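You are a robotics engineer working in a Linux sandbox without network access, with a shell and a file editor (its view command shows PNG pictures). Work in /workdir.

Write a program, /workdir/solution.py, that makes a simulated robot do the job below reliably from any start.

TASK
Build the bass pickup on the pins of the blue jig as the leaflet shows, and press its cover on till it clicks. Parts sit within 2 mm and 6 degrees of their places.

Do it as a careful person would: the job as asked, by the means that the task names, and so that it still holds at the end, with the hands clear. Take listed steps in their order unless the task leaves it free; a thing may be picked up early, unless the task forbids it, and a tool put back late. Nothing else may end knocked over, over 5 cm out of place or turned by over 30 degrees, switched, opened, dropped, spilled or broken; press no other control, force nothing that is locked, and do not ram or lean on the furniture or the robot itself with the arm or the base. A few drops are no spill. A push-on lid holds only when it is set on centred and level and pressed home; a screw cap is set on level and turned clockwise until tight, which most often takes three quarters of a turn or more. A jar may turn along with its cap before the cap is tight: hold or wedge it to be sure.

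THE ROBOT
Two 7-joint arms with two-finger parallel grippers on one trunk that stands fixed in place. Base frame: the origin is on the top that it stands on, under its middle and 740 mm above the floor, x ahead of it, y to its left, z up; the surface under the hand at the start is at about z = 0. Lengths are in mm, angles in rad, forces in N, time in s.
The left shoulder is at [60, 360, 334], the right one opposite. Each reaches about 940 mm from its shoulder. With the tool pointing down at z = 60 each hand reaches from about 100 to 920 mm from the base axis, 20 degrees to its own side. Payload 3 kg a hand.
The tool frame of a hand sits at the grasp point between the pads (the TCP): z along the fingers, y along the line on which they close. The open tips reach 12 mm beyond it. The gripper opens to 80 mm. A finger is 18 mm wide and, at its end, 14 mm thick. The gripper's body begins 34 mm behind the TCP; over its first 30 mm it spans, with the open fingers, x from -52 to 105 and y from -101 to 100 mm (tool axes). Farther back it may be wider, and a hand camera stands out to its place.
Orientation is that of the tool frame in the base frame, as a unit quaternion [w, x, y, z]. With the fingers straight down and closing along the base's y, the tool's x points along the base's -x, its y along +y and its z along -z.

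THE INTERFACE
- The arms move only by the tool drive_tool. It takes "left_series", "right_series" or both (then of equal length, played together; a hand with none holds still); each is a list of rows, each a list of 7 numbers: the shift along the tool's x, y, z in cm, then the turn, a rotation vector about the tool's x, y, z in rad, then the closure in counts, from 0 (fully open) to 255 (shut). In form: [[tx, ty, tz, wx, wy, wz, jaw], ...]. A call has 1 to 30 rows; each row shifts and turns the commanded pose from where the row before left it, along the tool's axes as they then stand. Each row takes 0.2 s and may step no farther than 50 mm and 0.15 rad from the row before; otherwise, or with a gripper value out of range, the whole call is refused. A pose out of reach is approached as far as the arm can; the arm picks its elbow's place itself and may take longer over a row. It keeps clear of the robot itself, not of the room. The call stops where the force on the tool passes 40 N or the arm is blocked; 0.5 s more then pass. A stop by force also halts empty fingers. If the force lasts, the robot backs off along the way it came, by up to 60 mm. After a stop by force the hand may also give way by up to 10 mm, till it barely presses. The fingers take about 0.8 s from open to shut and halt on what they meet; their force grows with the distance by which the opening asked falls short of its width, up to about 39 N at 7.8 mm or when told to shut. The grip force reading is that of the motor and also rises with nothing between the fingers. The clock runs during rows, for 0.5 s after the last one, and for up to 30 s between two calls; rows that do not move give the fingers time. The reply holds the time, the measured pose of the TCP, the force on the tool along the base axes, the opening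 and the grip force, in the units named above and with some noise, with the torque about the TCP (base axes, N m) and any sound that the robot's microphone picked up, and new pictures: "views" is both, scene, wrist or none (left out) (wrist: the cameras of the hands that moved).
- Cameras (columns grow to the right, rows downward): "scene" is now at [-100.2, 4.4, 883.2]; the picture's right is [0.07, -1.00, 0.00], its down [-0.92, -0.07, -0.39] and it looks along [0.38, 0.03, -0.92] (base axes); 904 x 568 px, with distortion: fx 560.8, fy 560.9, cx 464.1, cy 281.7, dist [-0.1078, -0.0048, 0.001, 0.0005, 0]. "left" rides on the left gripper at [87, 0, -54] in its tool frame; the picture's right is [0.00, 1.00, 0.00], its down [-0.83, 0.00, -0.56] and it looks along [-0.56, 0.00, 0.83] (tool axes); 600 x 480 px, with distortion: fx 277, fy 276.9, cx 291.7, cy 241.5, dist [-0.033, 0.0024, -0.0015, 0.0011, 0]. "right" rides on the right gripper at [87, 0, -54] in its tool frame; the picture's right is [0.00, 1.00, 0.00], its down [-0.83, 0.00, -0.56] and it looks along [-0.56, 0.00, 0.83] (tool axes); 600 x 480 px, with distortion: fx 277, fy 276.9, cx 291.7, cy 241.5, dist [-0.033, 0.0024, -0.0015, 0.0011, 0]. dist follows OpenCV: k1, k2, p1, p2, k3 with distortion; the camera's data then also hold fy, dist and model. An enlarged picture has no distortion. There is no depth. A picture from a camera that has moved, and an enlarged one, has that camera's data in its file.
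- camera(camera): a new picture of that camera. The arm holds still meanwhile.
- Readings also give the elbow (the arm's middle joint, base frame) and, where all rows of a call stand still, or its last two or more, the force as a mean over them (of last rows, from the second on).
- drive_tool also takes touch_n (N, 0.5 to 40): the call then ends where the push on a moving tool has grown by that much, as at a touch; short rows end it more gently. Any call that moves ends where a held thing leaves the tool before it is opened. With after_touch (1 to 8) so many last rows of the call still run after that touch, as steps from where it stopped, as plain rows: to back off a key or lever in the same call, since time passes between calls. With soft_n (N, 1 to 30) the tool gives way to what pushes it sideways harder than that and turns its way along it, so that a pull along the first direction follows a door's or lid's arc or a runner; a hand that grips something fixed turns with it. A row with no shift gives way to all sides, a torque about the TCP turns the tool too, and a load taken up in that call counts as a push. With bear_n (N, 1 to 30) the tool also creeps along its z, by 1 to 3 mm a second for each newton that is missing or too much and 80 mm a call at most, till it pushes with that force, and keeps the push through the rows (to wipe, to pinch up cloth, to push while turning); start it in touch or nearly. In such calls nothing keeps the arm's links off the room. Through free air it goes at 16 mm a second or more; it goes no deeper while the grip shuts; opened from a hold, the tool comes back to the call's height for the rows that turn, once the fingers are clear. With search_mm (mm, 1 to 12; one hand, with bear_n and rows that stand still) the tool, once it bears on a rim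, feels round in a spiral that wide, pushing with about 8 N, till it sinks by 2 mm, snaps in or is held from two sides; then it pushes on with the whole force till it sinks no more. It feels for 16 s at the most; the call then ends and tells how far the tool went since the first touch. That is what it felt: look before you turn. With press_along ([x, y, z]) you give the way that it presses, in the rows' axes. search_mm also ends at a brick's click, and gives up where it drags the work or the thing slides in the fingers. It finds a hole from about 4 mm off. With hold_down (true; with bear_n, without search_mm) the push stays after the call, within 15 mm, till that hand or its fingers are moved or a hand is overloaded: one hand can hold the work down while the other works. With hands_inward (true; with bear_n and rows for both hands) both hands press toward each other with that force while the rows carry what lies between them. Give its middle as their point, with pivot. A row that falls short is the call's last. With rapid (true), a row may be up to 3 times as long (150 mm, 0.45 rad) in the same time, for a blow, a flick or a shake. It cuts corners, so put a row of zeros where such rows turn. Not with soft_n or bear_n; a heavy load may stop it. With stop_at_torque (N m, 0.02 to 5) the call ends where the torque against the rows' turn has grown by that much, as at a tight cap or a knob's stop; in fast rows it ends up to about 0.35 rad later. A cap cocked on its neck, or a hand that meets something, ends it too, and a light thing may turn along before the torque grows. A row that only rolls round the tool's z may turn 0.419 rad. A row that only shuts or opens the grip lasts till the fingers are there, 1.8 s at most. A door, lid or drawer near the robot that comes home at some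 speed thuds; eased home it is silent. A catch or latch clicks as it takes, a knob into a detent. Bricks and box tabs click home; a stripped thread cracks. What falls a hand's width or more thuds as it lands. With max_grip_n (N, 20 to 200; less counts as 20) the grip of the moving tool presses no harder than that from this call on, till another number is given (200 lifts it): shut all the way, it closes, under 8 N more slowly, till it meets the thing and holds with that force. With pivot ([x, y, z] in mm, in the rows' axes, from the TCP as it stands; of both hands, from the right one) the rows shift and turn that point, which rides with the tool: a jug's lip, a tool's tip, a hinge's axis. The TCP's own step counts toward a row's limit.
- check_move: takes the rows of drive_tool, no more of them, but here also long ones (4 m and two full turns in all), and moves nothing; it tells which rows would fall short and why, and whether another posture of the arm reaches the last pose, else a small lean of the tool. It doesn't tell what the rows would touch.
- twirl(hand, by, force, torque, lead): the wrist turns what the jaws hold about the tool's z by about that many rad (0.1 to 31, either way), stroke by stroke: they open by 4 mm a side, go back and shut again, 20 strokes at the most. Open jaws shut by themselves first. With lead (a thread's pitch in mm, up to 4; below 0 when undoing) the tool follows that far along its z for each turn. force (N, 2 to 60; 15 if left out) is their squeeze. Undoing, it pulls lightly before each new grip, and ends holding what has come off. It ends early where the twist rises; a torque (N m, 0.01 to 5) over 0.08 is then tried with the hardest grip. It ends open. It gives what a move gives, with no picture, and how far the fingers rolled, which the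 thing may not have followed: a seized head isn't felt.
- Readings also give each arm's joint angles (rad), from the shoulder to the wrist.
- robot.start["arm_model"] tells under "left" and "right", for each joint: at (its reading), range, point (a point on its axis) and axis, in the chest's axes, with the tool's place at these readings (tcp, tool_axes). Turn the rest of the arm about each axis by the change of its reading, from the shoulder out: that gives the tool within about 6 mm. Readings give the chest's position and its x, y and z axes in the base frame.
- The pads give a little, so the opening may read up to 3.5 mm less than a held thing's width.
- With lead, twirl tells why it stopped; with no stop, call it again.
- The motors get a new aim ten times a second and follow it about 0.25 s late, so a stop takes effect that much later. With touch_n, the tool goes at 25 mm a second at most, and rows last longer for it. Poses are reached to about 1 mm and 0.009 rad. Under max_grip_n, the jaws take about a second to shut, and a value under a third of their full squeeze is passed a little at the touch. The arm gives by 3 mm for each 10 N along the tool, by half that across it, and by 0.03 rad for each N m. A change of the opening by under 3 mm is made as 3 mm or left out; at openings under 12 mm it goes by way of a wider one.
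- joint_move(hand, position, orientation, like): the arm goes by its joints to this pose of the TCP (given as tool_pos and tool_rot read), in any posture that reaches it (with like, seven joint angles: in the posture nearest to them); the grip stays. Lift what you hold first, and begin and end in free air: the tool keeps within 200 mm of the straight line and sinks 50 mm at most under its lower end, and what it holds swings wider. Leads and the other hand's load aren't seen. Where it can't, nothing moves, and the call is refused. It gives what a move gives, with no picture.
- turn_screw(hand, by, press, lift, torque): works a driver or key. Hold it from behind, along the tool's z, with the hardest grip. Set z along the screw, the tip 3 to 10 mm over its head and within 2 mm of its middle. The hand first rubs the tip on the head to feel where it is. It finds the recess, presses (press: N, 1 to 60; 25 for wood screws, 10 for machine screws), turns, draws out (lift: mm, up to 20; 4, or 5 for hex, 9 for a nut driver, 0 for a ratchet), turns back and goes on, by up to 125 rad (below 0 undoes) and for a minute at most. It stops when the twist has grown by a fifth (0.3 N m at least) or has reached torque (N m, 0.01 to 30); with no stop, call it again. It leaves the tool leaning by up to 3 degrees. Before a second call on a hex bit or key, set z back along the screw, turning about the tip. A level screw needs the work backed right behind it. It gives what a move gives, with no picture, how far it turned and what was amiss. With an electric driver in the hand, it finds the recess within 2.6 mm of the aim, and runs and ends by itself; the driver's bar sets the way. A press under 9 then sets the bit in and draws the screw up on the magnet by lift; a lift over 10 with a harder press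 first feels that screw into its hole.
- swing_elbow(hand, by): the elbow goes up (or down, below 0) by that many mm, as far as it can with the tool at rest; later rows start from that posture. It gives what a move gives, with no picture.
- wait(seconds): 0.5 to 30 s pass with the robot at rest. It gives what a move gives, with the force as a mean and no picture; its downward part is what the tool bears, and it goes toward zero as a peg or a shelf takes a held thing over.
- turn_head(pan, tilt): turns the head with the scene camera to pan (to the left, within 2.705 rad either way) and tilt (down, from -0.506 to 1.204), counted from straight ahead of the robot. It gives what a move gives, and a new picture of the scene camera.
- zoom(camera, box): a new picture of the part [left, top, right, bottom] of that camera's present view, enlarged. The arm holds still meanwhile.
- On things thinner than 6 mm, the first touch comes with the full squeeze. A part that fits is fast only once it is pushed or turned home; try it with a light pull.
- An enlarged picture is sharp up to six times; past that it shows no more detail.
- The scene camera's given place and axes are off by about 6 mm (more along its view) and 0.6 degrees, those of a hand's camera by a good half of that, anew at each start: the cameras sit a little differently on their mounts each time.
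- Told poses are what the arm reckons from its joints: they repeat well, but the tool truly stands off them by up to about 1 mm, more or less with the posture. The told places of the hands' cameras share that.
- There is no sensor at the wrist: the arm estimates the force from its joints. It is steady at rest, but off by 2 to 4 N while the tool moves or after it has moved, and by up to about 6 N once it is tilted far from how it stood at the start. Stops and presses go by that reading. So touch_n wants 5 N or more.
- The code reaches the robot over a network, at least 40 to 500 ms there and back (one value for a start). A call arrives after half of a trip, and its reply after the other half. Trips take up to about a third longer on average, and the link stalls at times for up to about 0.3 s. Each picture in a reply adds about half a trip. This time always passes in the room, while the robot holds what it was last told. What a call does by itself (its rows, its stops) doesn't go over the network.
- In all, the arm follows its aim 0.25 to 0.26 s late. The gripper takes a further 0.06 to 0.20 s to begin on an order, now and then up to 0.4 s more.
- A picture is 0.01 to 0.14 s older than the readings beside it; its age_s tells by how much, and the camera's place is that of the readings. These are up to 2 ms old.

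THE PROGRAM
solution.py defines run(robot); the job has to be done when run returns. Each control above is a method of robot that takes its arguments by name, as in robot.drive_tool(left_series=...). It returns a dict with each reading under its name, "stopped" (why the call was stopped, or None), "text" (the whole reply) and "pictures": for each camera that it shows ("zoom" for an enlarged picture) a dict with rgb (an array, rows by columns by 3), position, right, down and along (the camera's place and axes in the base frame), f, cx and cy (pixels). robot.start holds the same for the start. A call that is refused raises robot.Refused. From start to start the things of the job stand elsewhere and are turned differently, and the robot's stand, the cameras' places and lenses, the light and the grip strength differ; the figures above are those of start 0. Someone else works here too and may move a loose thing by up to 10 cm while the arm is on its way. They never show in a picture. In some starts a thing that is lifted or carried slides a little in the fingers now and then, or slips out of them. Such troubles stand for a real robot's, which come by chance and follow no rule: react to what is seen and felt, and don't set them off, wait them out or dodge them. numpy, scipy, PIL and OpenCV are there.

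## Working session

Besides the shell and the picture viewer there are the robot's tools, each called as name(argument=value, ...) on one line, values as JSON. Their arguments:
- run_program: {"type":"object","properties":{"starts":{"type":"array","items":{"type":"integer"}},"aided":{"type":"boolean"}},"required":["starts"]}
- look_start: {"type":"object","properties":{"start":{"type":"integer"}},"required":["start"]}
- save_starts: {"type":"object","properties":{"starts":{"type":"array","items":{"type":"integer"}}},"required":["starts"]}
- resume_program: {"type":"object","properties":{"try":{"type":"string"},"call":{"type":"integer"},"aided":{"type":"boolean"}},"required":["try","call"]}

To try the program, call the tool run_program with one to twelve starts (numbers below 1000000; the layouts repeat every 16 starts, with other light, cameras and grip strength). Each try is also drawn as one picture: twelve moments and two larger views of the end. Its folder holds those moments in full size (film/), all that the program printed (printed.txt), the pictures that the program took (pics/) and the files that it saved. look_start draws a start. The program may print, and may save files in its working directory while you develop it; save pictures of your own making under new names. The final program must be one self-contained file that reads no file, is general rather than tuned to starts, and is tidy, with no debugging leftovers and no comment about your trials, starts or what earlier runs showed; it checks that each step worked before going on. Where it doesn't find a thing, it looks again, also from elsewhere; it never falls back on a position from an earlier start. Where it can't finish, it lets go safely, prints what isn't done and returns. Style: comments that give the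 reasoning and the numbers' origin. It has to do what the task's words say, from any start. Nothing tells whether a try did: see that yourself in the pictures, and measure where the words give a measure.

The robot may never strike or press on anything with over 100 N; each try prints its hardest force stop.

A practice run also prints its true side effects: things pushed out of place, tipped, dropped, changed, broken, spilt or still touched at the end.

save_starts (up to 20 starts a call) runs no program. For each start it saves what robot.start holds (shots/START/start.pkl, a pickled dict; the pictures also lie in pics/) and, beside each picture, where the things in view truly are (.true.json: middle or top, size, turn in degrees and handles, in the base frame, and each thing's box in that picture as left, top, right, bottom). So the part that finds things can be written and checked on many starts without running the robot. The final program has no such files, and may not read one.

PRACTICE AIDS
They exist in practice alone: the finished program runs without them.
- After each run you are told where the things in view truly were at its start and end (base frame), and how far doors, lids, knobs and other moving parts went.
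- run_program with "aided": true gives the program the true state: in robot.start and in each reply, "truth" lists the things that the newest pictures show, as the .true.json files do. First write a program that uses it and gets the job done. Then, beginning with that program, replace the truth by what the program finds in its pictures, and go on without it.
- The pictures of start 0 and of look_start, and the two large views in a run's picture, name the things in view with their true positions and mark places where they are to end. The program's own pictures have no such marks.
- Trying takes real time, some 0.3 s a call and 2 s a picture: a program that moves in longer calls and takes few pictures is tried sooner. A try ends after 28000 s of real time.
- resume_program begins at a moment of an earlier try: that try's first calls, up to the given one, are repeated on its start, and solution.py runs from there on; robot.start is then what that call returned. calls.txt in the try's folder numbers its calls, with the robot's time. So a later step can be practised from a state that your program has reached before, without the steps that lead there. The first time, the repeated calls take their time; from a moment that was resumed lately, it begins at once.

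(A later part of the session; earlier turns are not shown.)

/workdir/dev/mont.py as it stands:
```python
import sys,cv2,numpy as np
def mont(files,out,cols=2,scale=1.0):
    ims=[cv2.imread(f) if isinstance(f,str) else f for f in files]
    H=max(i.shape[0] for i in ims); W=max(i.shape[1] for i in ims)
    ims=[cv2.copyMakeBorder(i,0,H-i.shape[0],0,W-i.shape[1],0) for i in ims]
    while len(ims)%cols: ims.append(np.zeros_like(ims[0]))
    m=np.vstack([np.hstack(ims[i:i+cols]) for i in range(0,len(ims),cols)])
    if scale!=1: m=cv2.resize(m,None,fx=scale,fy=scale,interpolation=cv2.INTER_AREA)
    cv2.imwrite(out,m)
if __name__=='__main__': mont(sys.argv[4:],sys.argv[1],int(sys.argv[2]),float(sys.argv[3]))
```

```bash
cd /workdir && cat dev/parts/70_plan.py dev/parts/75_eyes.py
```

```text
# ---------------------------------------------------------------- choosing how to take a part
# Where a part goes: place is in the axes of the thing it sits on. Its underside is entry mm over
# that place when it can first meet a rim. On its way there the fingertips are tips mm over its
# underside, and at one of the offsets from its middle.
Seat = namedtuple("Seat", "shape base place entry tips offsets")
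# A way to get at a thing: the tool's pose on it, the width that the pads meet there (0 where the
# shut fingertips slide it), the opening on the way down, and how many mm the tips press down.
Grip = namedtuple("Grip", "bias tool width opening press", defaults=[0])
# A grip, the arm and its posture HOVER mm above, and the pose that the thing is to be brought to.
Move = namedtuple("Move", "cost thing grip arm posture goal seated", defaults=[False])
# The width that the pads meet, and where along a part they may. Only the baseplate's end posts
# are high enough to grip.
GRIPS = {PLATE: (52.4, (38, -38)), SPACER: (6.8, (0, 20, -20, 37, -37)),
         MAGNET: (13.2, (0, 20, -20, 35, -35)), COIL: (23.7, (0, 19, -19, 32, -32)),
         POLE: (9.4, (0, 3.5, -3.5, 5.5, -5.5)), COVER: (57.2, (0, 20, -20, 38, -38))}


def fingertips(ground, yaw, offset, tips, lean):
    """The tool's pose with the fingertips' lowest edge tips mm over a level pose, and offset mm
    from it on the side away from the camera. A leaning pad grips near its low corner."""
    corner = -np.clip(lean / (30 * DEG), -1, 1) * 6
    height = tips + (9 - abs(corner)) * abs(np.sin(lean))
    return ground @ flat(0, 0, yaw) @ hand_pose((offset, 0, height), 0, lean) @ pose((-corner, 0, -TIP))


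def hand_is_clear(tools, solids):
    """A quick test of the gripper's body alone against the room and the robot's fixed parts."""
    balls = np.array([np.c_[apply(tool, LINKS[6][:, :3]), LINKS[6][:, 3]] for tool in tools])
    return (solids.ball_gaps(balls) > 3) & (gaps(balls, KEEP_OFF) > SELF_GAP)


class Planner:
    """Finds the next move for a part: straight to its seat if an upright grip serves at both
    ends, else first to an open spot, carried or, where no grip fits, dragged."""

    def __init__(self, room, arms):
        self.room, self.arms = room, arms
        self.spots = np.zeros((0, 2))     # where the table was seen to be bare
        self.failed = []                  # tool poses at which something went wrong
        self.ghosts = []                  # things that a close look did not bear out

    def doubted(self, thing):
        return sum(ghost.shape is thing.shape and apart(ghost.at, thing.at) < 12 for ghost in self.ghosts)

    def failures_at(self, thing):
        return sum(np.hypot(*(tool[:2, 3] - thing.middle[:2])) < 10 + thing.shape.size[0] / 2 for tool in self.failed)

    def penalty(self, tool):
        return 2 * sum(apart(tool, failed) < 10 and np.linalg.norm(between(tool, failed)[3:]) < 0.5
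                       for failed in self.failed)

    def grips(self, thing, heights, offsets, leans, yaws=(0, 180)):
        """The grips that have room, best first."""
        ground, solids, found = thing.ground, self.room.solids(thing), []
        if thing.shape is POLE and thing.upright:
            # Any side will do; close by another thing, only those in line with that one.
            near = min((t for t in self.room.things if t.shape is not POLE),
                       key=lambda t: Solids([(t.at, t.shape.boxes, 0)]).box_gaps(thing.at, POLE.boxes)[0])
            ground, yaws = flat(*ground[:2, 3], yaw_of(near.at), ground[2, 3]), np.arange(0, 360, 22.5)
        ways = list(itertools.product(yaws, offsets, heights, leans))
        tools = [fingertips(ground, yaw * DEG, offset, tips, lean * DEG) for yaw, offset, tips, lean in ways]
        for (yaw, offset, tips, lean), tool, clear in zip(ways, tools, hand_is_clear(tools, solids)):
            end_on = not thing.upright and yaw % 180
            width = POLE.size[2] if end_on else GRIPS[thing.shape][0]
            # The fingers come down 1.5 to 4 mm wide of each side.
            down = [shifted(tool, z=z) for z in (0, 10, 20)]
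            gap = clear and not (end_on and offset) and solids.box_gaps(down, finger_boxes(width, width + 3)).min()
            if gap > 1:
                # A part that reaches toward the camera is seen better.
                bias = (abs(offset) - offset / 3) / thing.shape.size[0] + abs(lean * DEG) + 0.2 * max(5 - gap, 0)
                bias += 0.03 * (tips - min(heights)) + bool(end_on) + self.penalty(tool)
                found.append(Grip(bias, tool, width, width + 3 + min(2 * (gap - 1), 5)))
        return sorted(found, key=lambda grip: grip.bias)

    def reach(self, arm, tool, solids):
        """The posture above a tool pose from which the arm gets down to it, and its cost. A
        camera that leans low starts from higher up, where it sees distances well."""
        found = arm.best_postures([tool, shifted(tool, z=HOVER + 110 * max(-tool[2, 0], 0))], solids)
        return (found[0][1], found[1]) if found else (None, np.inf)

    def best_move(self, thing, grips, goals):
        """The cheapest move by either arm, or None. goals(move, hold) gives a further cost and a
        pose for the thing when it is held so."""
        solids, moves, best = self.room.solids(thing), [], None
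        for grip, arm in itertools.product(grips[:120], self.arms):
            posture, cost = self.reach(arm, grip.tool, solids) if len(moves) < 32 else (None, 0)
            if posture is not None:
                cost += grip.bias + 0.25 * min(abs(posture - arm.joints).max(), 2) + 0.3 * arm.parked
                moves.append(Move(cost, thing, grip, arm, posture, None))
        for move in sorted(moves, key=lambda m: m.cost):
            if not best or move.cost < best.cost:
                extra, goal = goals(move, inverse(move.grip.tool) @ thing.at)
                if goal is not None and (not best or move.cost + extra < best.cost):
                    best = move._replace(cost=move.cost + extra, goal=goal)
        return best

    def seat_grips(self, thing, seat):
        return self.grips(thing, [seat.tips], seat.offsets, [0])

    def to_seat(self, thing, seat):
        solids, known = self.room.solids(thing), {}

        def goals(move, hold):
            # Every part fits either way round, and a pole with any turn about its axis.
            spun = yaw_of(hand_pose((0, 0, 0), 0) @ hold) if thing.shape is POLE else 0
            ways = []
            for yaw in (0, np.pi):
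                goal = seat.base.at @ pose(seat.place) @ flat(0, 0, yaw + spun)
                tool = goal @ inverse(hold)
                key = move.arm, *np.round(tool[:3], 1).ravel()
                if key not in known:
                    known[key] = self.reach(move.arm, shifted(tool, z=seat.entry / 2), solids)
                above, cost = known[key]
                if above is not None:
                    ways.append((1.5 * cost + 0.1 * abs(above - move.posture).max() + self.penalty(tool), goal))
            return min(ways, key=lambda way: way[0], default=(0, None))

        move = thing.upright and self.best_move(thing, self.seat_grips(thing, seat), goals)
        return move and move._replace(seated=True)

    def open_spot(self, arm, posture, thing, hold, rest):
        """A pose for a held thing, resting as given on an open spot that this arm reaches; or None."""
        solids = self.room.solids(thing)
        balls = np.c_[self.spots, np.tile((5, thing.shape.size.max() / 2), (len(self.spots), 1))]
        room = self.room.solids(thing, floor=-200).ball_gaps(balls[:, None])
        # Both arms work best midway between the robot and the leaflets. A lying pole needs room
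        # for a hand that leans low over it.
        awkward = np.hypot(*(self.spots - (310, 0.2 * arm.model.shoulder[1])).T) + np.maximum(self.spots[:, 0] - 350, 0)
        order = np.argsort(awkward + 6 * np.maximum((40 if rest[2, 2] ** 2 > 0.5 else 110) - room, 0))
        for spot in self.spots[order[room[order] > 20]][:24:3]:
            ways = []
            for yaw in np.arange(0, 360, 30) * DEG:
                goal = flat(*spot, yaw) @ rest
                tool = goal @ inverse(hold)
                if hand_is_clear([tool], solids)[0] and solids.box_gaps(tool, finger_boxes(0, 30))[0] > 3:
                    above, cost = self.reach(arm, tool, solids)
                    if above is not None:
                        ways.append((cost + 0.1 * abs(above - posture).max() + self.penalty(tool), goal))
            if ways:
                return min(ways, key=lambda way: way[0])[1]
        return None

    def carried(self, thing, _=None):
        """A move by any grip to an open spot."""
        heights = [3.5] if thing.shape is not POLE else [8, 12, 16] if thing.upright else [1.5]
        grips = self.grips(thing, heights, GRIPS[thing.shape][1], (0, 15, -15, 30, -28, 45, 55, 60),
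                           (0, 180) if thing.upright else (0, 90, 180, 270))
        rest = LEVEL if thing.upright else LYING
        return self.best_move(thing, grips, lambda move, hold: (0, self.open_spot(move.arm, move.posture, thing, hold, rest)))

    def stood_up(self, thing, _=None):
        """The gripper's body keeps off the table from a lean of -33 degrees to one of 51. Taken at
        one and set down at the other, a lying pole is 6 degrees from upright; it stands up to 17."""
        def goals(move, hold):
            turned = hand_pose((0, 0, 0), 0, -33 * DEG) @ hold
            low_end = apply(turned, [(0, 0, 0), (0, 0, POLE.size[2])])
            x, y, z = low_end[low_end[:, 2].argmin()]
            return 0, self.open_spot(move.arm, move.posture, thing, hold, shifted(turned, -x, -y, 0.4 - z))

        return not thing.upright and self.best_move(thing, self.grips(thing, [1.0], [5], [51]), goals)

    def dragged(self, thing, seat):
        """A move that slides a part with the shut fingertips to where a grip fits. That takes the
        gripper's short side, not its long one, near whatever was in the way. The tips push from
        behind or, where they have no room, press on the top; that would roll a spacer over."""
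        if thing.shape in (POLE, PLATE):
            return None
        solids, start, grips = self.room.solids(thing), thing.at, []
        _, width, height = thing.shape.size
        for yaw, lean, on_top in itertools.product((90, 270), (0, -8, -16, -25), (False, True)):
            # 6 mm down its side, a leaning finger's face lies about as far from its pad's point.
            tool = fingertips(thing.ground, yaw * DEG, (width / 2 + 11.5 + 0.1 * lean) * (not on_top),
                              height - 6 * (not on_top), lean * DEG)
            gap = hand_is_clear([tool], solids)[0] and solids.box_gaps(tool, finger_boxes(0))[0]
            if gap > 1 and not (on_top and thing.shape is SPACER):
                # 2.5 mm of the arm's give are about 8 N.
                grips.append(Grip(0.04 * abs(lean) + 1.5 * on_top + self.penalty(tool), tool, 0, 0, 2.5 * on_top))
        tight = min(solids.box_gaps(shifted(start, z=3), thing.shape.boxes)[0] - 0.5, 4)

        def goals(move, hold):
            ways = range(-90, 91, 15) if move.grip.press else range(-30, 31, 15)
            for far, way in sorted(itertools.product(range(25, 160, 15), ways), key=lambda s: s[0] + 0.3 * abs(s[1])):
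                step = far * flat(0, 0, yaw_of(move.grip.tool) + way * DEG)[:2, 0]
                path = [shifted(start, *(step * share)) for share in np.linspace(0, 1, far // 6)]
                tools = [at @ inverse(hold) for at in path]
                if (solids.box_gaps([shifted(at, z=3) for at in path], thing.shape.boxes).min() > tight
                        and solids.box_gaps(tools, finger_boxes(0)).min() > 1 and hand_is_clear(tools, solids).all()):
                    # It may lag behind the fingers, so a grip has to fit 10 mm short of the end, too.
                    fits = True
                    for thing.at in (path[-1], shifted(path[-1], *-10 * unit(step))):
                        fits = fits and self.seat_grips(thing, seat)
                    thing.at = start
                    if fits and move.arm.best_postures(tools[::3], solids):
                        return 0, path[-1]
            return 0, None

        return self.best_move(thing, sorted(grips, key=lambda grip: grip.bias), goals)

    def next_move(self, seat):
        """The next move toward getting a part onto this seat."""
        # The nearest go first, which clears the way to the others; those that gave trouble last.
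        things = sorted(self.room.loose(seat.shape),
                        key=lambda t: apart(t.at, seat.base.at) + 1000 * (self.failures_at(t) + self.doubted(t)))
        if not things:
            raise Setback(f"no loose {seat.shape.name} is in sight")
        for thing in things:
            for way in (self.to_seat, self.stood_up, self.carried, self.dragged):
                move = way(thing, seat)
                if move:
                    return move
        for thing in sorted(self.room.loose(*GRIPS), key=lambda t: apart(t.at, things[0].at)):
            move = thing not in things and apart(thing.at, things[0].at) < 150 and self.carried(thing)
            if move:
                return move
        raise Setback(f"no grip fits the {seat.shape.name}")
# ---------------------------------------------------------------- keeping track of the room
# What lies about, big things first: what is found hides and rules out what is looked for later.
COUNTS = {JIG: 1, BLOCK: 1, COVER: 1, PLATE: 1, COIL: 2, MAGNET: 1, SPACER: 2, POLE: 8}
TABLE = (-20, -1000), (680, 520)


def patch(xs, ys):
    """The corners of a rectangle on the table."""
    return np.array([(x, y, 0) for x in xs for y in ys], float)


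class Eyes:
    """Keeps the room up to date: roughly by the scene camera, finely by the hands' cameras."""

    def __init__(self, robot, room, arms, planner):
        self.robot, self.room, self.arms, self.planner = robot, room, arms, planner
        self.scene = np.eye(4)            # from the told scene camera to the true one, in plan
        self.doubt = 25.0                 # 6 mm and 0.6 degrees, twice over, seen from 900 mm
        lens = robot.start["pictures"]["scene"]
        eye, along = np.array(lens["position"]), np.array(lens["along"])
        self.centre = (eye - along * eye[2] / along[2])[:2]   # of the work: where the head looks

    def hiders(self, arm, view, *but):
        return self.room.hiders(*but) + [(view.tool, finger_boxes(arm.width))]

    def calibrate(self, arm):
        """Find where the hand's camera truly sits, from how it sees its own open fingers."""
        fingers = OpenFingers()
        points = fingers.outline(None)[0]
        views = [arm.look(apply(arm.tool, points[points[:, 1] * side > 0]), 9) for side in SIDES]
        for view in views:
            view.pose, view.eye = CAMERA, CAMERA[:3, 3]
        guesses = [np.mean([sweep(fingers, pose((0, 0, z)), view, [], 10, 0) for view in views], 0)
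                   for z in np.linspace(-7.5, 7.5, 7)]
        at, support = best_fit(fingers, guesses, (4, 4, 4, 0.35, 0.35, 0.35), views, (), 1.2)
        if support < 0.6:
            raise Setback(f"the {arm.side} camera does not make out its fingers")
        arm.mount = inverse(CAMERA) @ inverse(at) @ CAMERA

    # ---- from afar
    def scene_view(self, points=None):
        lens = self.robot.start["pictures"]["scene"]
        size, centre = np.array(lens["rgb"].shape[1::-1]), np.array([lens["cx"], lens["cy"]])
        low, high = size * 0, size
        if points is not None:
            ray = (View(lens, self.scene @ told_camera(lens)).pixels(points) - centre) / lens["f"]
            uv = centre + ray * lens["f"] * (1 + lens["dist"][0] * np.minimum((ray ** 2).sum(1, keepdims=True), 1.5))
            low, high = np.clip(uv.min(0), 0, size - 60), np.clip(uv.max(0), 60, size)
        picture = self.robot.zoom(camera="scene", box=[*low.tolist(), *high.tolist()])["pictures"]["zoom"]
        return View(picture, self.scene @ told_camera(picture))

    def map(self, views, hiders=()):
        spheres = [MAST[MAST[:, 2] < 400], BASES] + [np.hstack(arm.model.spheres(arm.joints))[0] for arm in self.arms]
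        return Map(views, *TABLE, self.centre, np.vstack(spheres), hiders)

    def maps(self):
        """The table as the scene camera sees it; then, for what the arms' bases hide from that
        one, as each hand sees it when it looks back at its base, and when it looks ahead."""
        for arm in self.arms:
            arm.travel(PARKED)
        tiles = [patch(xs, self.centre[1] + np.array(ys))
                 for xs in ((-10, 320), (280, 610)) for ys in ((-540, -30), (-110, 400))]
        table = self.map([self.scene_view(points) for points in tiles + [None]])
        self.room.fixtures = [(at, boxes, doubt + self.doubt) for at, boxes, doubt in table.fixtures()]
        self.planner.spots = table.spots()
        yield table
        for (turn, bands), arm in itertools.product(((-np.pi, ((-20, 230), (190, 440))), (0, ((350, 620),))), self.arms):
            arm.set_opening(80)
            arm.travel(PARKED + np.eye(7)[6] * turn)
            views = [arm.look(patch(xs, arm.model.shoulder[1] + np.array(ys)), 0)
                     for xs in bands for ys in ((-350, -90), (-130, 130), (90, 350))]
            table = self.map(views, [(views[0].tool, finger_boxes(80))])
            arm.travel(PARKED)
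            yield table

    def survey(self, counts):
        """Find the loose things anew. One that a close look did not bear out is kept as something
        to steer round, but the search goes on as if it were missing."""
        before, things = self.room.things, [t for t in self.room.things if t.at[2, 3] > 10 or t.fitted]

        def missing():
            return {shape: count - sum(t.shape is shape and not self.planner.doubted(t) for t in things)
                    for shape, count in counts.items()}

        for table in self.maps():
            self.planner.ghosts = [ghost for ghost in self.planner.ghosts if not table.is_bare(ghost)]
            wanted = missing()
            for thing in self.planner.ghosts:
                wanted[thing.shape] += wanted[thing.shape] > 0
            things += table.find(wanted, things)
            # What is not made out stays where it was last seen, unless the table is bare there.
            for thing in before:
                if missing().get(thing.shape, 0) > 0 and not (table.is_bare(thing) or any(map(thing.overlaps, things))):
                    things.append(thing)
            self.room.things, before = things, []
            if max(missing().values()) <= 0:
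                break
        # A part's own place is a spot, too, once it is lifted.
        self.planner.spots = np.vstack([self.planner.spots] + [t.middle[:2] for t in self.room.loose(*GRIPS) if t.at[2, 3] < 10])

    def find_jig(self):
        """Find the jig and measure it by hand; the difference corrects the scene camera."""
        self.survey({JIG: 1})
        if not self.room.things:
            raise Setback("the jig is not in sight")
        jig = self.room.things[0]
        seen, arm = jig.ground, self.view_from_side(jig.ground, 60)
        for radius in (40, 4):
            view = arm.look(jig.corners(), radius)
            if not jig.measure(view, self.hiders(arm, view, jig), radius, 3 * DEG):
                raise Setback("the jig does not show from close by")
        jig.fitted = True
        self.scene, self.doubt = flat(0, 0, 0, -jig.at[2, 3]) @ jig.ground @ inverse(seen) @ flat(0, 0, 0, seen[2, 3]), 0.0
        self.centre = jig.at[:2, 3]
        return jig

    # ---- from close by
    def view_from_side(self, ground, tips):
        """Bring a hand over a level pose with its camera beside it, where heights show best."""
        solids, ways = self.room.solids(), []
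        for arm, yaw in itertools.product(self.arms, (90, 270, 55, 125, 235, 305)):
            posture, cost = self.planner.reach(arm, fingertips(ground, yaw * DEG, -15, tips, 0), solids)
            if posture is not None:
                ways.append((cost + 0.3 * abs(posture - arm.joints).max() + 2 * arm.parked + 2 * bool(yaw % 90), arm, posture))
        if not ways:
            raise Setback("no hand gets a view of the jig")
        _, arm, posture = min(ways, key=lambda way: way[0])
        arm.other.travel(PARKED)
        arm.set_opening(80)
        arm.travel(posture)
        return arm

    def examine(self, arm, thing):
        """Measure a loose thing from above it, and with it those round it."""
        view, rough = arm.look(thing.corners(), 30), thing.middle
        if not thing.measure(view, self.hiders(arm, view, thing), 11, 6 * DEG):
            self.room.things.remove(thing)
            self.planner.ghosts.append(thing)
            raise Setback(f"the {thing.shape.name} is not where it was seen")
        self.planner.ghosts = [ghost for ghost in self.planner.ghosts if apart(ghost.at, thing.at) > 12]
        error, thing.exact = (thing.middle - rough)[:2] * (not thing.exact), True
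        near = [t for t in self.room.things if not (t.exact or t.fitted) and apart(t.at, thing.at) < 60 + t.shape.size[0]]
        if near:
            view = arm.look(np.vstack([t.corners() for t in near]), 6)
        for other in near:
            other.at = shifted(other.at, *error * (np.hypot(*error) < 6))
            if view.shows(other.corners()).mean() > 0.7:
                other.exact = other.measure(view, self.hiders(arm, view, other), 6, 3 * DEG)

    def check_hold(self, arm):
        """Measure the held part in the fingers. It can slide along the pads and turn between them."""
        thing = arm.held
        view = arm.look(thing.corners(), 8)
        hiders, round_ = self.hiders(arm, view, thing), thing.shape is POLE
        at, support = fit(thing.shape, view.tool @ arm.hold, (1.5, 1.5, 0.6, 1, 1, 0.01) if round_ else (1.5, 1, 0.6, 1, 0.25, 1),
                          [view], hiders, 1.2)
        if support < 0.8:
            slides = itertools.product((0, -2.5, 2.5, -5, 5), (0, 2.5, 5), (0, -4, 4, -8, 8))
            guesses = [view.tool @ pose((x, 0, 8 + z), (0, turn * DEG, 0)) @ pose((0, 0, -8)) @ arm.hold for x, z, turn in slides]
            slid = best_fit(thing.shape, guesses, (2, 2, 2, 3, 3, 0.01) if round_ else (3, 1, 2, 1, 3, 1), [view], hiders, 2.0)
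            at, support = slid if slid[1] > support + 0.08 else (at, support)
        if support < 0.55:
            raise Setback(f"the {thing.shape.name} does not show in the fingers")
        arm.hold = inverse(view.tool) @ at
        thing.at = arm.tool @ arm.hold

    def check_base(self, arm, base, *but):
        """Measure what a part goes on. All that sits on the jig moves with it, since the looks
        differ by the errors of arm and camera."""
        view = arm.look(base.corners(), 6)
        hiders = self.hiders(arm, view, base, *but)
        guess = sweep(base.shape, base.ground, view, hiders, 3, DEG)
        at, support = fit(base.shape, guess, (3, 3, 0.7, 0.2, 0.2, 2), [view], hiders, 0.8)
        if support < 0.55:
            raise Setback(f"the {base.shape.name} does not show on the jig")
        change = at @ inverse(base.at)
        for thing in self.room.things:
            if thing.fitted:
                thing.at = change @ thing.at

    def check_seat(self, thing, seat, place):
        """Measure a part that was let go over its place. Whether it sits there."""
        thing.at = seat.base.at @ place
        arm = self.view_from_side(seat.base.ground, 15)
        self.check_base(arm, seat.base)
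        goal = seat.base.at @ place
        view = arm.look(np.vstack([thing.corners(goal), thing.corners(shifted(goal, z=seat.entry))]), 5)
        hiders = self.hiders(arm, view, thing)
        doubt = (0.3, 0.3, 2, 1, 1, 0.01) if thing.shape is POLE else (0.6, 0.3, 1.5, 1, 2, 0.3)
        thing.at, support = fit(thing.shape, goal, doubt, [view], hiders, 1.2)
        if support < 0.8:
            guesses = [goal] + [shifted(goal, z=z) for z in np.arange(2, seat.entry + 2, 2)]
            thing.at, support = best_fit(thing.shape, guesses, doubt, [view], hiders, 2.0)
        if support < 0.55:
            self.room.things.remove(thing)
            raise Setback(f"the {thing.shape.name} does not show at its place")
        off = between(goal, thing.at)
        return abs(off[:3]).max() < 1.3 and abs(off[3:]).max() < (4 if thing.shape is POLE else 2.5) * DEG
```

```bash
cd /workdir && cat dev/parts/80_job.py dev/spy.py dev/build.py dev/ed.py dev/sp.sh dev/ov.py dev/load.py dev/s0.py; ls runs | tail -30
```

```text
# ---------------------------------------------------------------- the job
# Where to try again when a part meets a rim: mm along and across it, about its play in the seat.
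NUDGES = ((0, 0), (0, 0), (0.7, 0), (-0.7, 0), (0, 0.5), (0, -0.5), (1.4, 0), (-1.4, 0))
ROUNDS = 8


class Unfinished(Exception):
    """A step failed in every round."""


class Job:
    """Builds the pickup part by part, with one arm at a time."""

    def __init__(self, robot):
        self.room, readings = Room(), dict(robot.start)
        self.arms = [Arm(robot, side, self.room, readings) for side in ("right", "left")]
        self.arms[0].other, self.arms[1].other = self.arms[::-1]
        self.planner = Planner(self.room, self.arms)
        self.eyes = Eyes(robot, self.room, self.arms, self.planner)
        self.stale = True                 # the table has to be looked over before the next move

    def build(self):
        """The leaflet's steps. The places follow from the parts' sizes."""
        # Until the leaflets are seen, the hands keep out of the room that they may take.
        self.room.fixtures = [(LEVEL, np.array([[(450, -900, 0), (900, 900, 270)]]), 0)]
        for arm in self.arms:
            self.insist(f"setting up the {arm.side} arm", self.set_up, arm)
        jig = self.insist("finding the jig", self.eyes.find_jig)
        plate = self.fit_part(Seat(PLATE, jig, (0, 0, 19.3), entry=9, tips=4, offsets=[-38]))
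        for side in SIDES:
            self.fit_part(Seat(SPACER, plate, (0, side * 20.95, 1.9), entry=12.5, tips=3.6, offsets=[0, 20, -20]))
        self.fit_part(Seat(MAGNET, plate, (0, 0, 1.9), entry=12.5, tips=5, offsets=[0, 20, -20]))
        # One finger of the second coil comes down over the first, so that coil is held higher.
        coils = [self.fit_part(Seat(COIL, plate, (0, -ROW_Y, 9.8), entry=4.6, tips=6, offsets=[0, 19, -19])),
                 self.fit_part(Seat(COIL, plate, (0, ROW_Y, 9.8), entry=13, tips=10, offsets=[0, 19, -19]))]
        for coil, x in itertools.product(coils, POLE_XS):
            self.fit_part(Seat(POLE, coil, (x, 0, -5), entry=18, tips=17, offsets=GRIPS[POLE][1]))
        self.fit_part(Seat(COVER, plate, (0, 0, 1.9), entry=27, tips=8, offsets=[0]))

    def insist(self, what, step, *details):
        """Repeat a step till it gives a result, from cleared hands after each setback."""
        troubled = False
        for _ in range(ROUNDS):
            try:
                if troubled:
                    self.clear_hands()
                troubled, result = False, step(*details)
                if result:
                    return result
            except Setback as why:
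                print(f"{what}: {why}")
                troubled = self.stale = True
        raise Unfinished(what)

    def set_up(self, arm):
        arm.drive((shifted(arm.aim, z=max(0, 350 - arm.aim[2, 3])), 40))
        arm.travel(PARKED)
        self.eyes.calibrate(arm)
        return True

    def fit_part(self, seat):
        thing = self.insist(f"fitting the {seat.shape.name}", self.make_move, seat)
        print(f"the {seat.shape.name} is fitted")
        return thing

    def make_move(self, seat):
        """One move toward filling a seat. Gives the part once it sits there."""
        if self.stale:
            self.eyes.survey(COUNTS)
            self.stale = False
        move = self.planner.next_move(seat)
        try:
            move = self.approach(move, seat)
            if not move.grip.width:
                return self.drag(move)
            self.take(move)
            return self.insert(move, seat) if move.seated else self.put_down(move.arm, move.goal)
        except Setback:
            self.planner.failed.append(move.grip.tool)
            raise

    # ---- getting hold of a part
    def approach(self, move, seat):
        """Bring a hand over a part and look at it, till the best move starts from right there."""
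        for _ in range(5):
            arm, last = move.arm, move
            arm.other.travel(PARKED)
            arm.set_opening(80)
            arm.travel(move.posture)
            self.eyes.examine(arm, move.thing)
            move = self.planner.next_move(seat)
            if move.thing is last.thing and move.arm is arm:
                arm.travel(move.posture)
                return move
        raise Setback("each look changes the plan")

    def come_down(self, move):
        """Lower the fingers from the hover to the grip, feeling for anything in their way."""
        arm, tool = move.arm, move.grip.tool
        arm.opening = move.grip.opening
        arm.drive((shifted(tool, z=HOVER), 10), (shifted(tool, z=HOVER), 10))
        if not arm.can_drive(tool):
            raise Setback("the arm cannot get down to it")
        arm.drive((shifted(tool, z=6), 5), (tool, 3), touch_n=8)
        if np.linalg.norm(between(tool, arm.tool)[:3]) > 2:
            raise Setback("the fingers met something on their way down")

    def take(self, move):
        arm = move.arm
        self.come_down(move)
        arm.set_opening(0)
        # The pads give, so the opening reads up to 3.5 mm less than the width.
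        if not -3.5 < arm.width - move.grip.width < 1.5:
            arm.set_opening(max(move.grip.opening, arm.width + 5))
            raise Setback(f"the fingers did not close on the {move.thing.shape.name}")
        arm.take_up(move.thing)
        arm.rise()

    def drag(self, move):
        arm = move.arm
        self.come_down(move)
        start = shifted(move.grip.tool, z=-move.grip.press)
        end = move.goal @ inverse(move.thing.at) @ start
        reply = arm.drive((start, 1), (end, 4), touch_n=20)
        # The tips draw back first, so that they do not lift the part's edge.
        arm.drive((shifted(arm.aim, *unit(start[:2, 3] - end[:2, 3]) * 3 * (not move.grip.press)), 2))
        arm.rise()
        # Whether the part came along shows only in a new look; if not, the next try differs.
        self.planner.failed.append(move.grip.tool)
        self.stale = True
        if reply["stopped"]:
            raise Setback("the drag was stopped")

    # ---- getting rid of it
    def carry(self, arm, goal):
        """Bring the held part to HOVER mm over a pose, and see how it lies in the fingers then."""
        posture, _ = self.planner.reach(arm, goal @ inverse(arm.hold), self.room.solids(arm.held))
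        if posture is None:
            raise Setback("the arm cannot bring it there")
        arm.travel(posture)

    def put_down(self, arm, goal):
        thing = arm.held
        self.carry(arm, goal)
        tool = goal @ inverse(arm.hold)
        arm.drive((shifted(tool, z=8), 5), (shifted(tool, z=-0.7), 1.5), touch_n=8)
        arm.let_go(12)
        arm.rise()
        thing.exact = False
        if thing.shape is POLE and abs(thing.at[2, 2]) > 0.7:
            thing.at = flat(*thing.middle[:2])

    def insert(self, move, seat):
        """Lower the held part into its seat, as far as the fingers have room, and let it go."""
        arm, thing, base = move.arm, move.thing, seat.base
        place, play = inverse(base.at) @ move.goal, 5.0
        self.carry(arm, shifted(move.goal, z=seat.entry / 2))
        for nudge in NUDGES:
            self.eyes.check_hold(arm)
            self.eyes.check_base(arm, base)
            goal = base.at @ place @ flat(0, 0, -yaw_of(place)) @ flat(*nudge, yaw_of(place))
            tool, heights = goal @ inverse(arm.hold), np.arange(0, seat.entry, 0.25)
            room = self.room.solids(thing).box_gaps([shifted(tool, z=z) for z in heights],
                                                    finger_boxes(move.grip.width, move.grip.width + play))
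            low = heights[np.argmax(room > min(0.4, room.max() - 0.01))]
            arm.drive((shifted(tool, z=seat.entry + 15), 5), (shifted(tool, z=seat.entry + 2), 4),
                      (shifted(tool, z=low), 1.5), touch_n=12)
            if thing.at[2, 3] - goal[2, 3] < low + (4.5 if thing.shape is COVER else 1.6):
                break
            arm.rise()
        else:
            raise Setback(f"the {thing.shape.name} does not go in")
        if thing.shape is COVER:
            arm.drive(*[(arm.aim, 1)] * 12, bear_n=28)
        arm.let_go(play)
        arm.rise()
        if thing.shape is COVER and not arm.clicked:
            raise Setback("the cover did not click")
        if not self.eyes.check_seat(thing, seat, place):
            raise Setback(f"the {thing.shape.name} does not sit at its place")
        thing.fitted = True
        return thing

    def clear_hands(self):
        """Lift the hands away, and put what they hold on an open spot."""
        for arm in self.arms:
            if arm.tool[2, 3] < 90:
                arm.rise()
            if arm.held:
                rest = LEVEL if abs(arm.held.at[2, 2]) > 0.7 else LYING
                goal = self.planner.open_spot(arm, arm.joints, arm.held, arm.hold, rest)
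                if goal is None:
                    raise Setback(f"there is no room to put the {arm.held.shape.name} down")
                self.put_down(arm, goal)
        for arm in self.arms:
            arm.travel(PARKED)


def run(robot):
    job = Job(robot)
    try:
        job.build()
        print("the pickup is built and its cover has clicked")
    except Unfinished as step:
        print(f"not done: {step}, and the steps after it")
    try:
        job.insist("clearing the hands", lambda: job.clear_hands() or True)
    except Unfinished as step:
        print(f"not done: {step}")
# ---- DEV ONLY: instrumentation
import pickle, time, sys, traceback
np.set_printoptions(precision=2,suppress=True,linewidth=220)
SPY=dict(n=0,t=0,log=[],quiet=0,rd={})
def p6(a): return np.r_[a[:3,3],Rotation.from_matrix(a[:3,:3]).as_euler('xyz',degrees=True)]
def d6(a,b):
    d=between(a,b); d[3:]/=DEG; return d
_print=print
_spyfile=[]
def print(*a):
    if not _spyfile: _spyfile.append(open('spy.txt','w'))
    _print('[%d %.0fs]'%(SPY['n'],SPY['t']),*a,flush=True,file=_spyfile[0])
    if len(a)==1 and not a[0].startswith(' ') and 'is fitted' not in a[0]: _print('[%d]'%SPY['n'],a[0][:110])
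class SpyRobot:
    def __init__(s,r): s.r=r; s.start=r.start; s.Refused=r.Refused
    def __getattr__(s,name):
        def call(**k):
            SPY['n']+=1
            try: r=getattr(s.r,name)(**k)
            except s.r.Refused as e:
                SPY['n']-=1; print('  REFUSED',name,str(e)[:150],k.get('hand'),np.array(SPY['rd'].get(k.get('hand','')+'_joint angles',0)),np.array(k.get('like',0))); raise
            SPY['rd'].update(r)
            SPY['t']=r.get('time',SPY['t'])
            if 'pictures' in r and 'zoom' in r['pictures']: r['pictures']['zoom']['n']=SPY['n']
            side=k.get('hand') or ('left' if 'left_series' in k else 'right')
            if name=='check_move':
                if 'fall short' in r['text']: print('  check',r['text'][:200])
            elif name!='zoom':
                extra=[l for l in r['text'].split('\n') if l and not l.startswith(('time','left_','right_','chest','head','truth','[','right joints','left joints','stops so far'))]
                if r.get('stopped') or extra or 'bear_n' in k: print('  ',name,side,' / '.join(extra).replace('the force on the tool changed by as much as was asked; the commanded pose now lies on the row','TOUCH')[:330],'F',r[side+'_force'],'w',r[side+'_gripper_width'])
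                if 'left the tool' in (r.get('stopped') or ''):
                    SPY['n']+=2; s.r.wait(seconds=1); t=s.r.camera(camera=side); print('  SLIP at',r[side+'_tool_pos'],[(x['name'],x['centre'],x['yaw'],x['tilt']) for x in t.get('truth',[]) if np.hypot(*(np.array(x['centre'])-r[side+'_tool_pos'])[:2])<90])
            return r
        return call
_View=View.__init__
def _vi(s,picture,camera): _View(s,picture,camera); s.n=picture.get('n',0)
View.__init__=_vi
_fit,_best=fit,best_fit
def _rec(shape,guess,at,sup,views,hiders,doubt):
    who=[f.name for f in traceback.extract_stack() if f.name in('calibrate','find_jig','examine','check_hold','check_base','check_seat','find')]
    if 'find' in who or SPY['quiet']: return
    v=views[0]; name=getattr(shape,'name','fingers')
    print('   fit',who[-1] if who else '',name,'pic',v.n,'sup %.2f'%sup,'d',d6(guess,at),'at',p6(at))
    SPY['log'].append(dict(who=who,n=v.n,f=v.f,c=v.centre,pose=v.pose,tool=getattr(v,'tool',None),shape=name,guess=guess,at=at,sup=sup,hiders=list(hiders),doubt=doubt))
def fit(shape,guess,doubt,views,hiders=(),reach=1.5):
    at,sup=_fit(shape,guess,doubt,views,hiders,reach); _rec(shape,guess,at,sup,views,hiders,doubt); return at,sup
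def best_fit(shape,guesses,doubt,views,hiders,reach):
    SPY['quiet']+=1
    try: at,sup=_best(shape,guesses,doubt,views,hiders,reach)
    finally: SPY['quiet']-=1
    _rec(shape,guesses[0],at,sup,views,hiders,doubt); return at,sup
def _wrap(cls,name,after):
    f=getattr(cls,name)
    def g(s,*a,**k):
        t0=time.process_time(); r=f(s,*a,**k); after(s,r,time.process_time()-t0,*a,**k); return r
    setattr(cls,name,g)
_wrap(Planner,'next_move',lambda s,m,dt,seat: print(' PLAN',m.thing.shape.name,m.thing.middle[:2].round(),'' if m.thing.upright else 'LYING','seat' if m.seated else 'carry' if m.grip.width else 'drag',m.arm.side,'lean %.0f'%(np.arcsin(m.grip.tool[2,0])/DEG),'yaw %.0f'%(wrap(yaw_of(m.grip.tool)+np.pi)/DEG),'open %.1f'%m.grip.opening,'cost %.1f'%m.cost,'to',m.goal[:2,3].round(),'q',m.posture,'%.1fs'%dt))
_wrap(Map,'find',lambda s,F,dt,c,k: print(' FIND',{x.name:n for x,n in c.items() if n>0},'->',' '.join('%s%s(%.0f,%.0f|%.0f)'%(f.shape.name[:2],'' if f.upright else 'L',*f.middle[:2],100*f.support) for f in F),'%.1fs'%dt))
def _drv(s,r,dt,*legs,**o):
    if o: print('   drive',o,'off',d6(legs[-1][0],s.tool),'F',s.read('force'),'T',s.read('ft_torque'),'z %.1f'%s.tool[2,3])
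_wrap(Arm,'drive',_drv)
_wrap(Arm,'take_up',lambda s,r,dt,t: print('   took',t.shape.name,'w',s.width,'hold',p6(s.hold)))
_wrap(Eyes,'check_seat',lambda s,r,dt,t,seat,place: print('  SEAT',t.shape.name,r,d6(seat.base.at@place,t.at)))
_wrap(Eyes,'find_jig',lambda s,r,dt: print(' scene corr',p6(s.scene),'jig',p6(r.at)))
_nm=Planner.next_move
def _nm2(s,seat):
    try: return _nm(s,seat)
    except Setback as e:
        SPY['lost']=SPY.get('lost',0)+1
        if SPY['lost']>=2: raise Unfinished('DEV '+str(e))
        raise
Planner.next_move=_nm2
SPY['snaps']=[]; SPY['done']=[]
_ji=Job.__init__
def _ji2(s,robot): _ji(s,robot); SPY['job']=s
Job.__init__=_ji2
def snap(why):
    j=SPY['job']; T=lambda t:(t.shape.name,t.at.copy(),t.exact,t.fitted)
    SPY['snaps'].append(dict(n=SPY['n'],why=why,things=[T(t) for t in j.room.things],fixtures=j.room.fixtures,scene=j.eyes.scene,centre=j.eyes.centre,
      spots=np.float32(j.planner.spots),failed=list(j.planner.failed),ghosts=[T(t) for t in j.planner.ghosts],
      arms=[(a.mount,a.opening,j.room.things.index(a.held) if a.held in j.room.things else None,a.hold,a.span) for a in j.arms],
      done=[j.room.things.index(t) for t in SPY['done']]))
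_fp=Job.fit_part
def _fp2(s,seat):
    snap(seat.shape.name); t=_fp(s,seat); SPY['done'].append(t); return t
Job.fit_part=_fp2
_note=Arm.note
def _note2(s,reply):
    if s.held and reply.get(s.side+'_gripper_width',99)<s.span-2.5: snap('slip')
    return _note(s,reply)
Arm.note=_note2
_run=run
def run(robot):
    try: _run(SpyRobot(robot))
    except Exception: print(' ',traceback.format_exc()); _print('CRASH',traceback.format_exc()[-350:])
    finally:
        pickle.dump(SPY['log'],open('log.pkl','wb'))
        st=dict(robot.start); st.pop('truth',0); st['pictures']={k:{**v,'rgb':v['rgb'].shape} for k,v in st.get('pictures',{}).items()}
        pickle.dump((st,SPY['snaps']),open('snaps.pkl','wb'))
"""python3 dev/build.py [extra files...]: parts (+ extra, for probes) -> solution.py"""
import glob,sys
files=sorted(glob.glob('/workdir/dev/parts/*.py'))+sys.argv[1:]
open('/workdir/solution.py','w').write('\n\n\n'.join(open(f).read().strip('\n') for f in files)+'\n')
P='/workdir/dev/parts/'
import glob
def sub(f,a,b):
    f=glob.glob(P+f+'*')[0] if not f.startswith('/') else f
    s=open(f).read(); assert s.count(a)==1,(f,a,s.count(a)); open(f,'w').write(s.replace(a,b))
#!/bin/bash
# sp.sh RUN from to [grep]
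awk -v a=$2 -v b=$3 '{n=substr($1,2)+0} n>=a&&n<=b' /workdir/runs/*$1/spy.txt | grep -E "${4:-.}" | sed -E 's/ +/ /g; s/\[ /[/g; s/ \]/]/g; s/ [0-9]+s\]/]/' | cut -c1-${W:-190}
"""python3 dev/ov.py RUN out.png cols scale picnumbers... : overlays of the logged fits"""
exec(open('/workdir/dev/load.py').read())
import os
SH={s.name:s for s in COUNTS}; SH['fingers']=OpenFingers()
def rundir(r): return glob.glob('/workdir/runs/*%s'%r)[-1]
def fits(r): return pickle.load(open(rundir(r)+'/log.pkl','rb'))
def png(r,n):
    d=rundir(r); calls=[int(l.split()[0]) for l in open(d+'/calls.txt') if l.split()[-1]=='zoom']
    fs=sorted(glob.glob(d+'/pics/*_zoom.png'),key=lambda f:int(os.path.basename(f).split('_')[0]))
    return fs[calls.index(n)-len(calls)]
def view_of(r,e):
    rgb=cv2.imread(png(r,e['n']))[:,:,::-1]
    v=View(dict(rgb=rgb,f=e['f'],cx=e['c'][0],cy=e['c'][1]),e['pose']); v.tool=e['tool']; return v
if __name__=='__main__':
    r,out,cols,scale=sys.argv[1:5]; L=fits(r); fs=[]
    for n in map(int,sys.argv[5:]):
        es=[e for e in L if e['n']==abs(n)]
        im=cv2.imread(png(r,abs(n)))
        if n>0:
            for e in {e['shape']+str(e['guess'][:2,3].round(-1)):e for e in es}.values(): im=draw(view_of(r,e),[(SH[e['shape']],e['at'],e['hiders'],(0,0,255))],im)
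        cv2.putText(im,'%d %s'%(abs(n),' '.join('%s %.2f'%(e['shape'],e['sup']) for e in es)),(5,20),0,.6,(0,255,255),2)
        f='/tmp/ov%d.png'%len(fs); cv2.imwrite(f,im); fs.append(f)
    os.system('python3 /workdir/dev/mont.py %s %s %s %s'%(out,cols,scale,' '.join(fs)))
"""exec the parts into one namespace for offline work"""
import glob, numpy as np, cv2, pickle, sys, time
np.set_printoptions(precision=2,suppress=True,linewidth=200)
for _f in sorted(glob.glob('/workdir/dev/parts/*.py')):
    exec(compile(open(_f).read(),_f,'exec'),globals())
sys.path.insert(0,'/workdir/dev')
from mont import mont
def draw(view,items,im=None):
    im=view.rgb[:,:,::-1].copy() if im is None else im
    for shape,at,hiders,col in items:
        p,_=view.edges(shape,at,hiders)
        for u in view.pixels(apply(at,p)): cv2.circle(im,tuple(int(round(v*16)) for v in u),20,col,-1,cv2.LINE_AA,4)
    return im
def p6(a): return np.r_[a[:3,3],Rotation.from_matrix(a[:3,:3]).as_euler('xyz',degrees=True)]
exec(open('/workdir/dev/load.py').read())
import json
def log(n): return pickle.load(open(glob.glob('/workdir/runs/01[23]_start%d/log.pkl'%n)[0],'rb'))
def truth(n):
    return list({(t['name'],tuple(t['centre'])):t for f in glob.glob('/workdir/shots/%d/pics/*.true.json'%(n%16)) for t in json.load(open(f))['things']}.values())
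def rect(views,x0,x1,y0,y1,step=1.0,z=0):
    X,Y=np.meshgrid(np.arange(x1,x0,-step),np.arange(y1,y0,-step),indexing='ij')
    P=np.dstack([X,Y,0*X+z]); out=np.zeros(P.shape,np.uint8); done=np.zeros(X.shape,bool)
    for v in views:
        m=v.shows(P)&~done; out[m]=v.sample(v.rgb,P)[m]; done|=m
    return out
014_start14
014_start2
014_start3
014_start5
015_start14
016_start14
016_start9
017_start14
018_start14
018_start5
019_start14
019_start5
020_start0
020_start1
020_start2
020_start3
021_start0
022_start2
023_start0
023_start1
023_start10
023_start11
023_start12
023_start13
023_start15
023_start4
023_start6
023_start7
023_start8
023_start9
```

```bash
cd /workdir && W=260 dev/sp.sh 023_start0 0 9999 "REFUSED|PLAN|fitting|not done" | tail -24; echo; W=260 dev/sp.sh 023_start6 0 9999 "REFUSED|PLAN|fitting|not done" | tail -14; echo; grep -h REFUSED runs/02*/spy.txt | sed -E 's/^\[[0-9]+ [0-9]+s\] +//' | cut -c1-170 | sed -E 's/(left|right) \[.*//' | sort | uniq -c
```

```text
[346] REFUSED joint_move it found no way there; nothing moved right [0.62 -0.27 0. 2.51 0.02 1.43 0.04] [1.05 0.21 0.2 2.87 0.06 1.11 0.05]
[346] REFUSED joint_move it found no way there; nothing moved right [0.62 -0.27 0. 2.51 0.02 1.43 0.04] [0.71 0.06 0.53 2.9 0.07 1.24 0.05]
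[347] REFUSED joint_move it found no way there; nothing moved right [0.61 -0.38 0.01 2.34 0.02 1.7 0.05] [1.05 0.21 0.2 2.87 0.06 1.11 0.05]
[347] REFUSED joint_move it found no way there; nothing moved right [0.61 -0.38 0.01 2.34 0.02 1.7 0.05] [0.71 0.06 0.53 2.9 0.07 1.24 0.05]
[347] fitting the pole: the robot finds no way there
[353] PLAN pole [77. -247.] carry right lean 60 yaw 66 open 17.4 cost 15.6 to [244. -40.] q [1.05 0.21 0.2 2.87 0.06 1.11 0.05] 1.9s
[354] REFUSED joint_move it found no way there; nothing moved right [0.52 -0.14 0.11 2.58 0.03 1.23 0.03] [1.05 0.21 0.2 2.87 0.06 1.11 0.05]
[354] REFUSED joint_move it found no way there; nothing moved right [0.52 -0.14 0.11 2.58 0.03 1.23 0.03] [1.05 0.21 0.2 2.87 0.06 1.11 0.05]
[355] REFUSED joint_move it found no way there; nothing moved right [0.61 -0.21 0.01 2.55 0.02 1.33 0.04] [1.05 0.21 0.2 2.87 0.06 1.11 0.05]
[356] REFUSED joint_move it found no way there; nothing moved right [0.61 -0.27 0.01 2.51 0.02 1.43 0.04] [1.05 0.21 0.2 2.87 0.06 1.11 0.05]
[356] REFUSED joint_move it found no way there; nothing moved right [0.61 -0.27 0.01 2.51 0.02 1.43 0.04] [0.71 0.06 0.53 2.9 0.07 1.24 0.05]
[357] REFUSED joint_move it found no way there; nothing moved right [0.6 -0.38 0.02 2.34 0.02 1.7 0.04] [1.05 0.21 0.2 2.87 0.06 1.11 0.05]
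[357] REFUSED joint_move it found no way there; nothing moved right [0.6 -0.38 0.02 2.34 0.02 1.7 0.04] [0.71 0.06 0.53 2.9 0.07 1.24 0.05]
[357] fitting the pole: the robot finds no way there
[363] PLAN pole [77. -247.] carry right lean 60 yaw 66 open 17.4 cost 17.6 to [244. -40.] q [1.05 0.21 0.2 2.87 0.06 1.11 0.05] 1.2s
[364] REFUSED joint_move it found no way there; nothing moved right [0.52 -0.15 0.1 2.58 0.03 1.23 0.02] [1.05 0.21 0.2 2.87 0.06 1.11 0.05]
[364] REFUSED joint_move it found no way there; nothing moved right [0.52 -0.15 0.1 2.58 0.03 1.23 0.02] [1.05 0.21 0.2 2.87 0.06 1.11 0.05]
[365] REFUSED joint_move it found no way there; nothing moved right [0.62 -0.22 0. 2.55 0.02 1.33 0.04] [1.05 0.21 0.2 2.87 0.06 1.11 0.05]
[366] REFUSED joint_move it found no way there; nothing moved right [0.61 -0.28 0.01 2.51 0.02 1.43 0.04] [1.05 0.21 0.2 2.87 0.06 1.11 0.05]
[366] REFUSED joint_move it found no way there; nothing moved right [0.61 -0.28 0.01 2.51 0.02 1.43 0.04] [0.71 0.06 0.53 2.9 0.07 1.24 0.05]
[367] REFUSED joint_move it found no way there; nothing moved right [0.6 -0.38 0.01 2.33 0.02 1.71 0.04] [1.05 0.21 0.2 2.87 0.06 1.11 0.05]
[367] REFUSED joint_move it found no way there; nothing moved right [0.6 -0.38 0.01 2.33 0.02 1.71 0.04] [0.71 0.06 0.53 2.9 0.07 1.24 0.05]
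[367] fitting the pole: the robot finds no way there
[367] not done: fitting the pole, and the steps after it

[530] REFUSED joint_move it found no way there; nothing moved right [-0.41 -0.35 -0.06 2.49 0.09 1.51 0.07] [-1.01 0.18 0.09 2.93 0.24 1.08 0.03]
[531] REFUSED joint_move it found no way there; nothing moved right [-0.89 -0.28 -0.06 2.98 0.19 1.48 0.11] [-1.01 0.18 0.09 2.93 0.24 1.08 0.03]
[532] REFUSED joint_move it found no way there; nothing moved right [-0.98 -0.42 0.02 2.96 0.2 1.63 0.11] [-1.01 0.18 0.09 2.93 0.24 1.08 0.03]
[532] fitting the pole: the robot finds no way there
[539] PLAN pole [150. -413.] carry right lean 60 yaw -22 open 17.4 cost 11.9 to [316. -64.] q [-0.33 0.2 -0.11 2.89 -0.03 1.1 -0.03] 1.7s
[539] REFUSED joint_move it found no way there; nothing moved right [-0. -0.5 0. 2.3 0. 1.34 -0.] [-0.33 0.2 -0.11 2.89 -0.03 1.1 -0.03]
[539] REFUSED joint_move it found no way there; nothing moved right [-0. -0.5 0. 2.3 0. 1.34 -0.] [-0.05 0.04 -0.39 2.92 -0.04 1.23 -0.03]
[540] REFUSED joint_move it found no way there; nothing moved right [-0.44 -0.24 -0. 2.93 -0.05 1.49 -0.03] [-0.33 0.2 -0.11 2.89 -0.03 1.1 -0.03]
[541] REFUSED joint_move it found no way there; nothing moved right [-0.44 -0.36 -0. 2.92 -0.04 1.63 -0.03] [-0.33 0.2 -0.11 2.89 -0.03 1.1 -0.03]
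[542] REFUSED joint_move it found no way there; nothing moved right [-0.43 -0.47 -0.01 2.88 -0.04 1.77 -0.04] [-0.33 0.2 -0.11 2.89 -0.03 1.1 -0.03]
[543] REFUSED joint_move it found no way there; nothing moved right [-0.43 -0.55 -0.01 2.84 -0.04 1.9 -0.04] [-0.33 0.2 -0.11 2.89 -0.03 1.1 -0.03]
[545] REFUSED joint_move it found no way there; nothing moved right [-0.39 -0.21 -0.04 2.84 -0.04 1.56 -0.03] [-0.33 0.2 -0.11 2.89 -0.03 1.1 -0.03]
[545] fitting the pole: the robot finds no way there
[545] not done: fitting the pole, and the steps after it

    213 REFUSED joint_move it found no way there; nothing moved 
```

```bash
cd /workdir && W=200 dev/sp.sh 023_start13 0 30; python3 dev/ov.py 023_start13 pics/m.png 2 1 7 8 3 4 && echo ok
```

```text
[4] fit calibrate fingers pic 3 sup 0.84 d [-10.35 0.05 8.8 0.32 -0.21 0.11] at [-3.35 0.55 1.3 0.32 -0.21 0.11]
[8] fit calibrate fingers pic 7 sup 0.40 d [0.97 0.43 11.37 0.74 0.01 -0.84] at [1.97 -0.07 3.87 0.74 0.01 -0.84]
[8] setting up the left arm: the left camera does not make out its fingers
[11] fit calibrate fingers pic 10 sup 0.40 d [0.92 0.46 11.36 0.78 0.02 -0.87] at [1.92 -0.04 3.86 0.78 0.03 -0.87]
[11] setting up the left arm: the left camera does not make out its fingers
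[14] fit calibrate fingers pic 13 sup 0.42 d [-1.03 0.15 11.63 -0.14 -0.08 -0.02] at [-0.03 -0.35 4.13 -0.14 -0.08 -0.02]
[14] setting up the left arm: the left camera does not make out its fingers
[17] fit calibrate fingers pic 16 sup 0.40 d [0.55 0.73 11.68 0.79 -0.05 -0.86] at [1.55 0.23 4.18 0.79 -0.04 -0.87]
[17] setting up the left arm: the left camera does not make out its fingers
[20] fit calibrate fingers pic 19 sup 0.39 d [0.54 0.74 11.68 0.81 -0.07 -0.85] at [1.54 0.24 4.18 0.81 -0.06 -0.85]
[20] setting up the left arm: the left camera does not make out its fingers
[23] fit calibrate fingers pic 22 sup 0.40 d [0.9 0.46 11.37 0.77 0.04 -0.88] at [1.9 -0.04 3.87 0.77 0.05 -0.88]
[23] setting up the left arm: the left camera does not make out its fingers
[26] fit calibrate fingers pic 25 sup 0.40 d [0.91 0.46 11.37 0.79 0.02 -0.86] at [1.91 -0.04 3.87 0.79 0.03 -0.86]
[26] setting up the left arm: the left camera does not make out its fingers
[29] fit calibrate fingers pic 28 sup 0.42 d [-1.01 0.16 11.61 -0.08 -0.13 0.04] at [-0.01 -0.34 4.11 -0.08 -0.13 0.04]
[29] setting up the left arm: the left camera does not make out its fingers
[29] not done: setting up the left arm, and the steps after it
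ok
```

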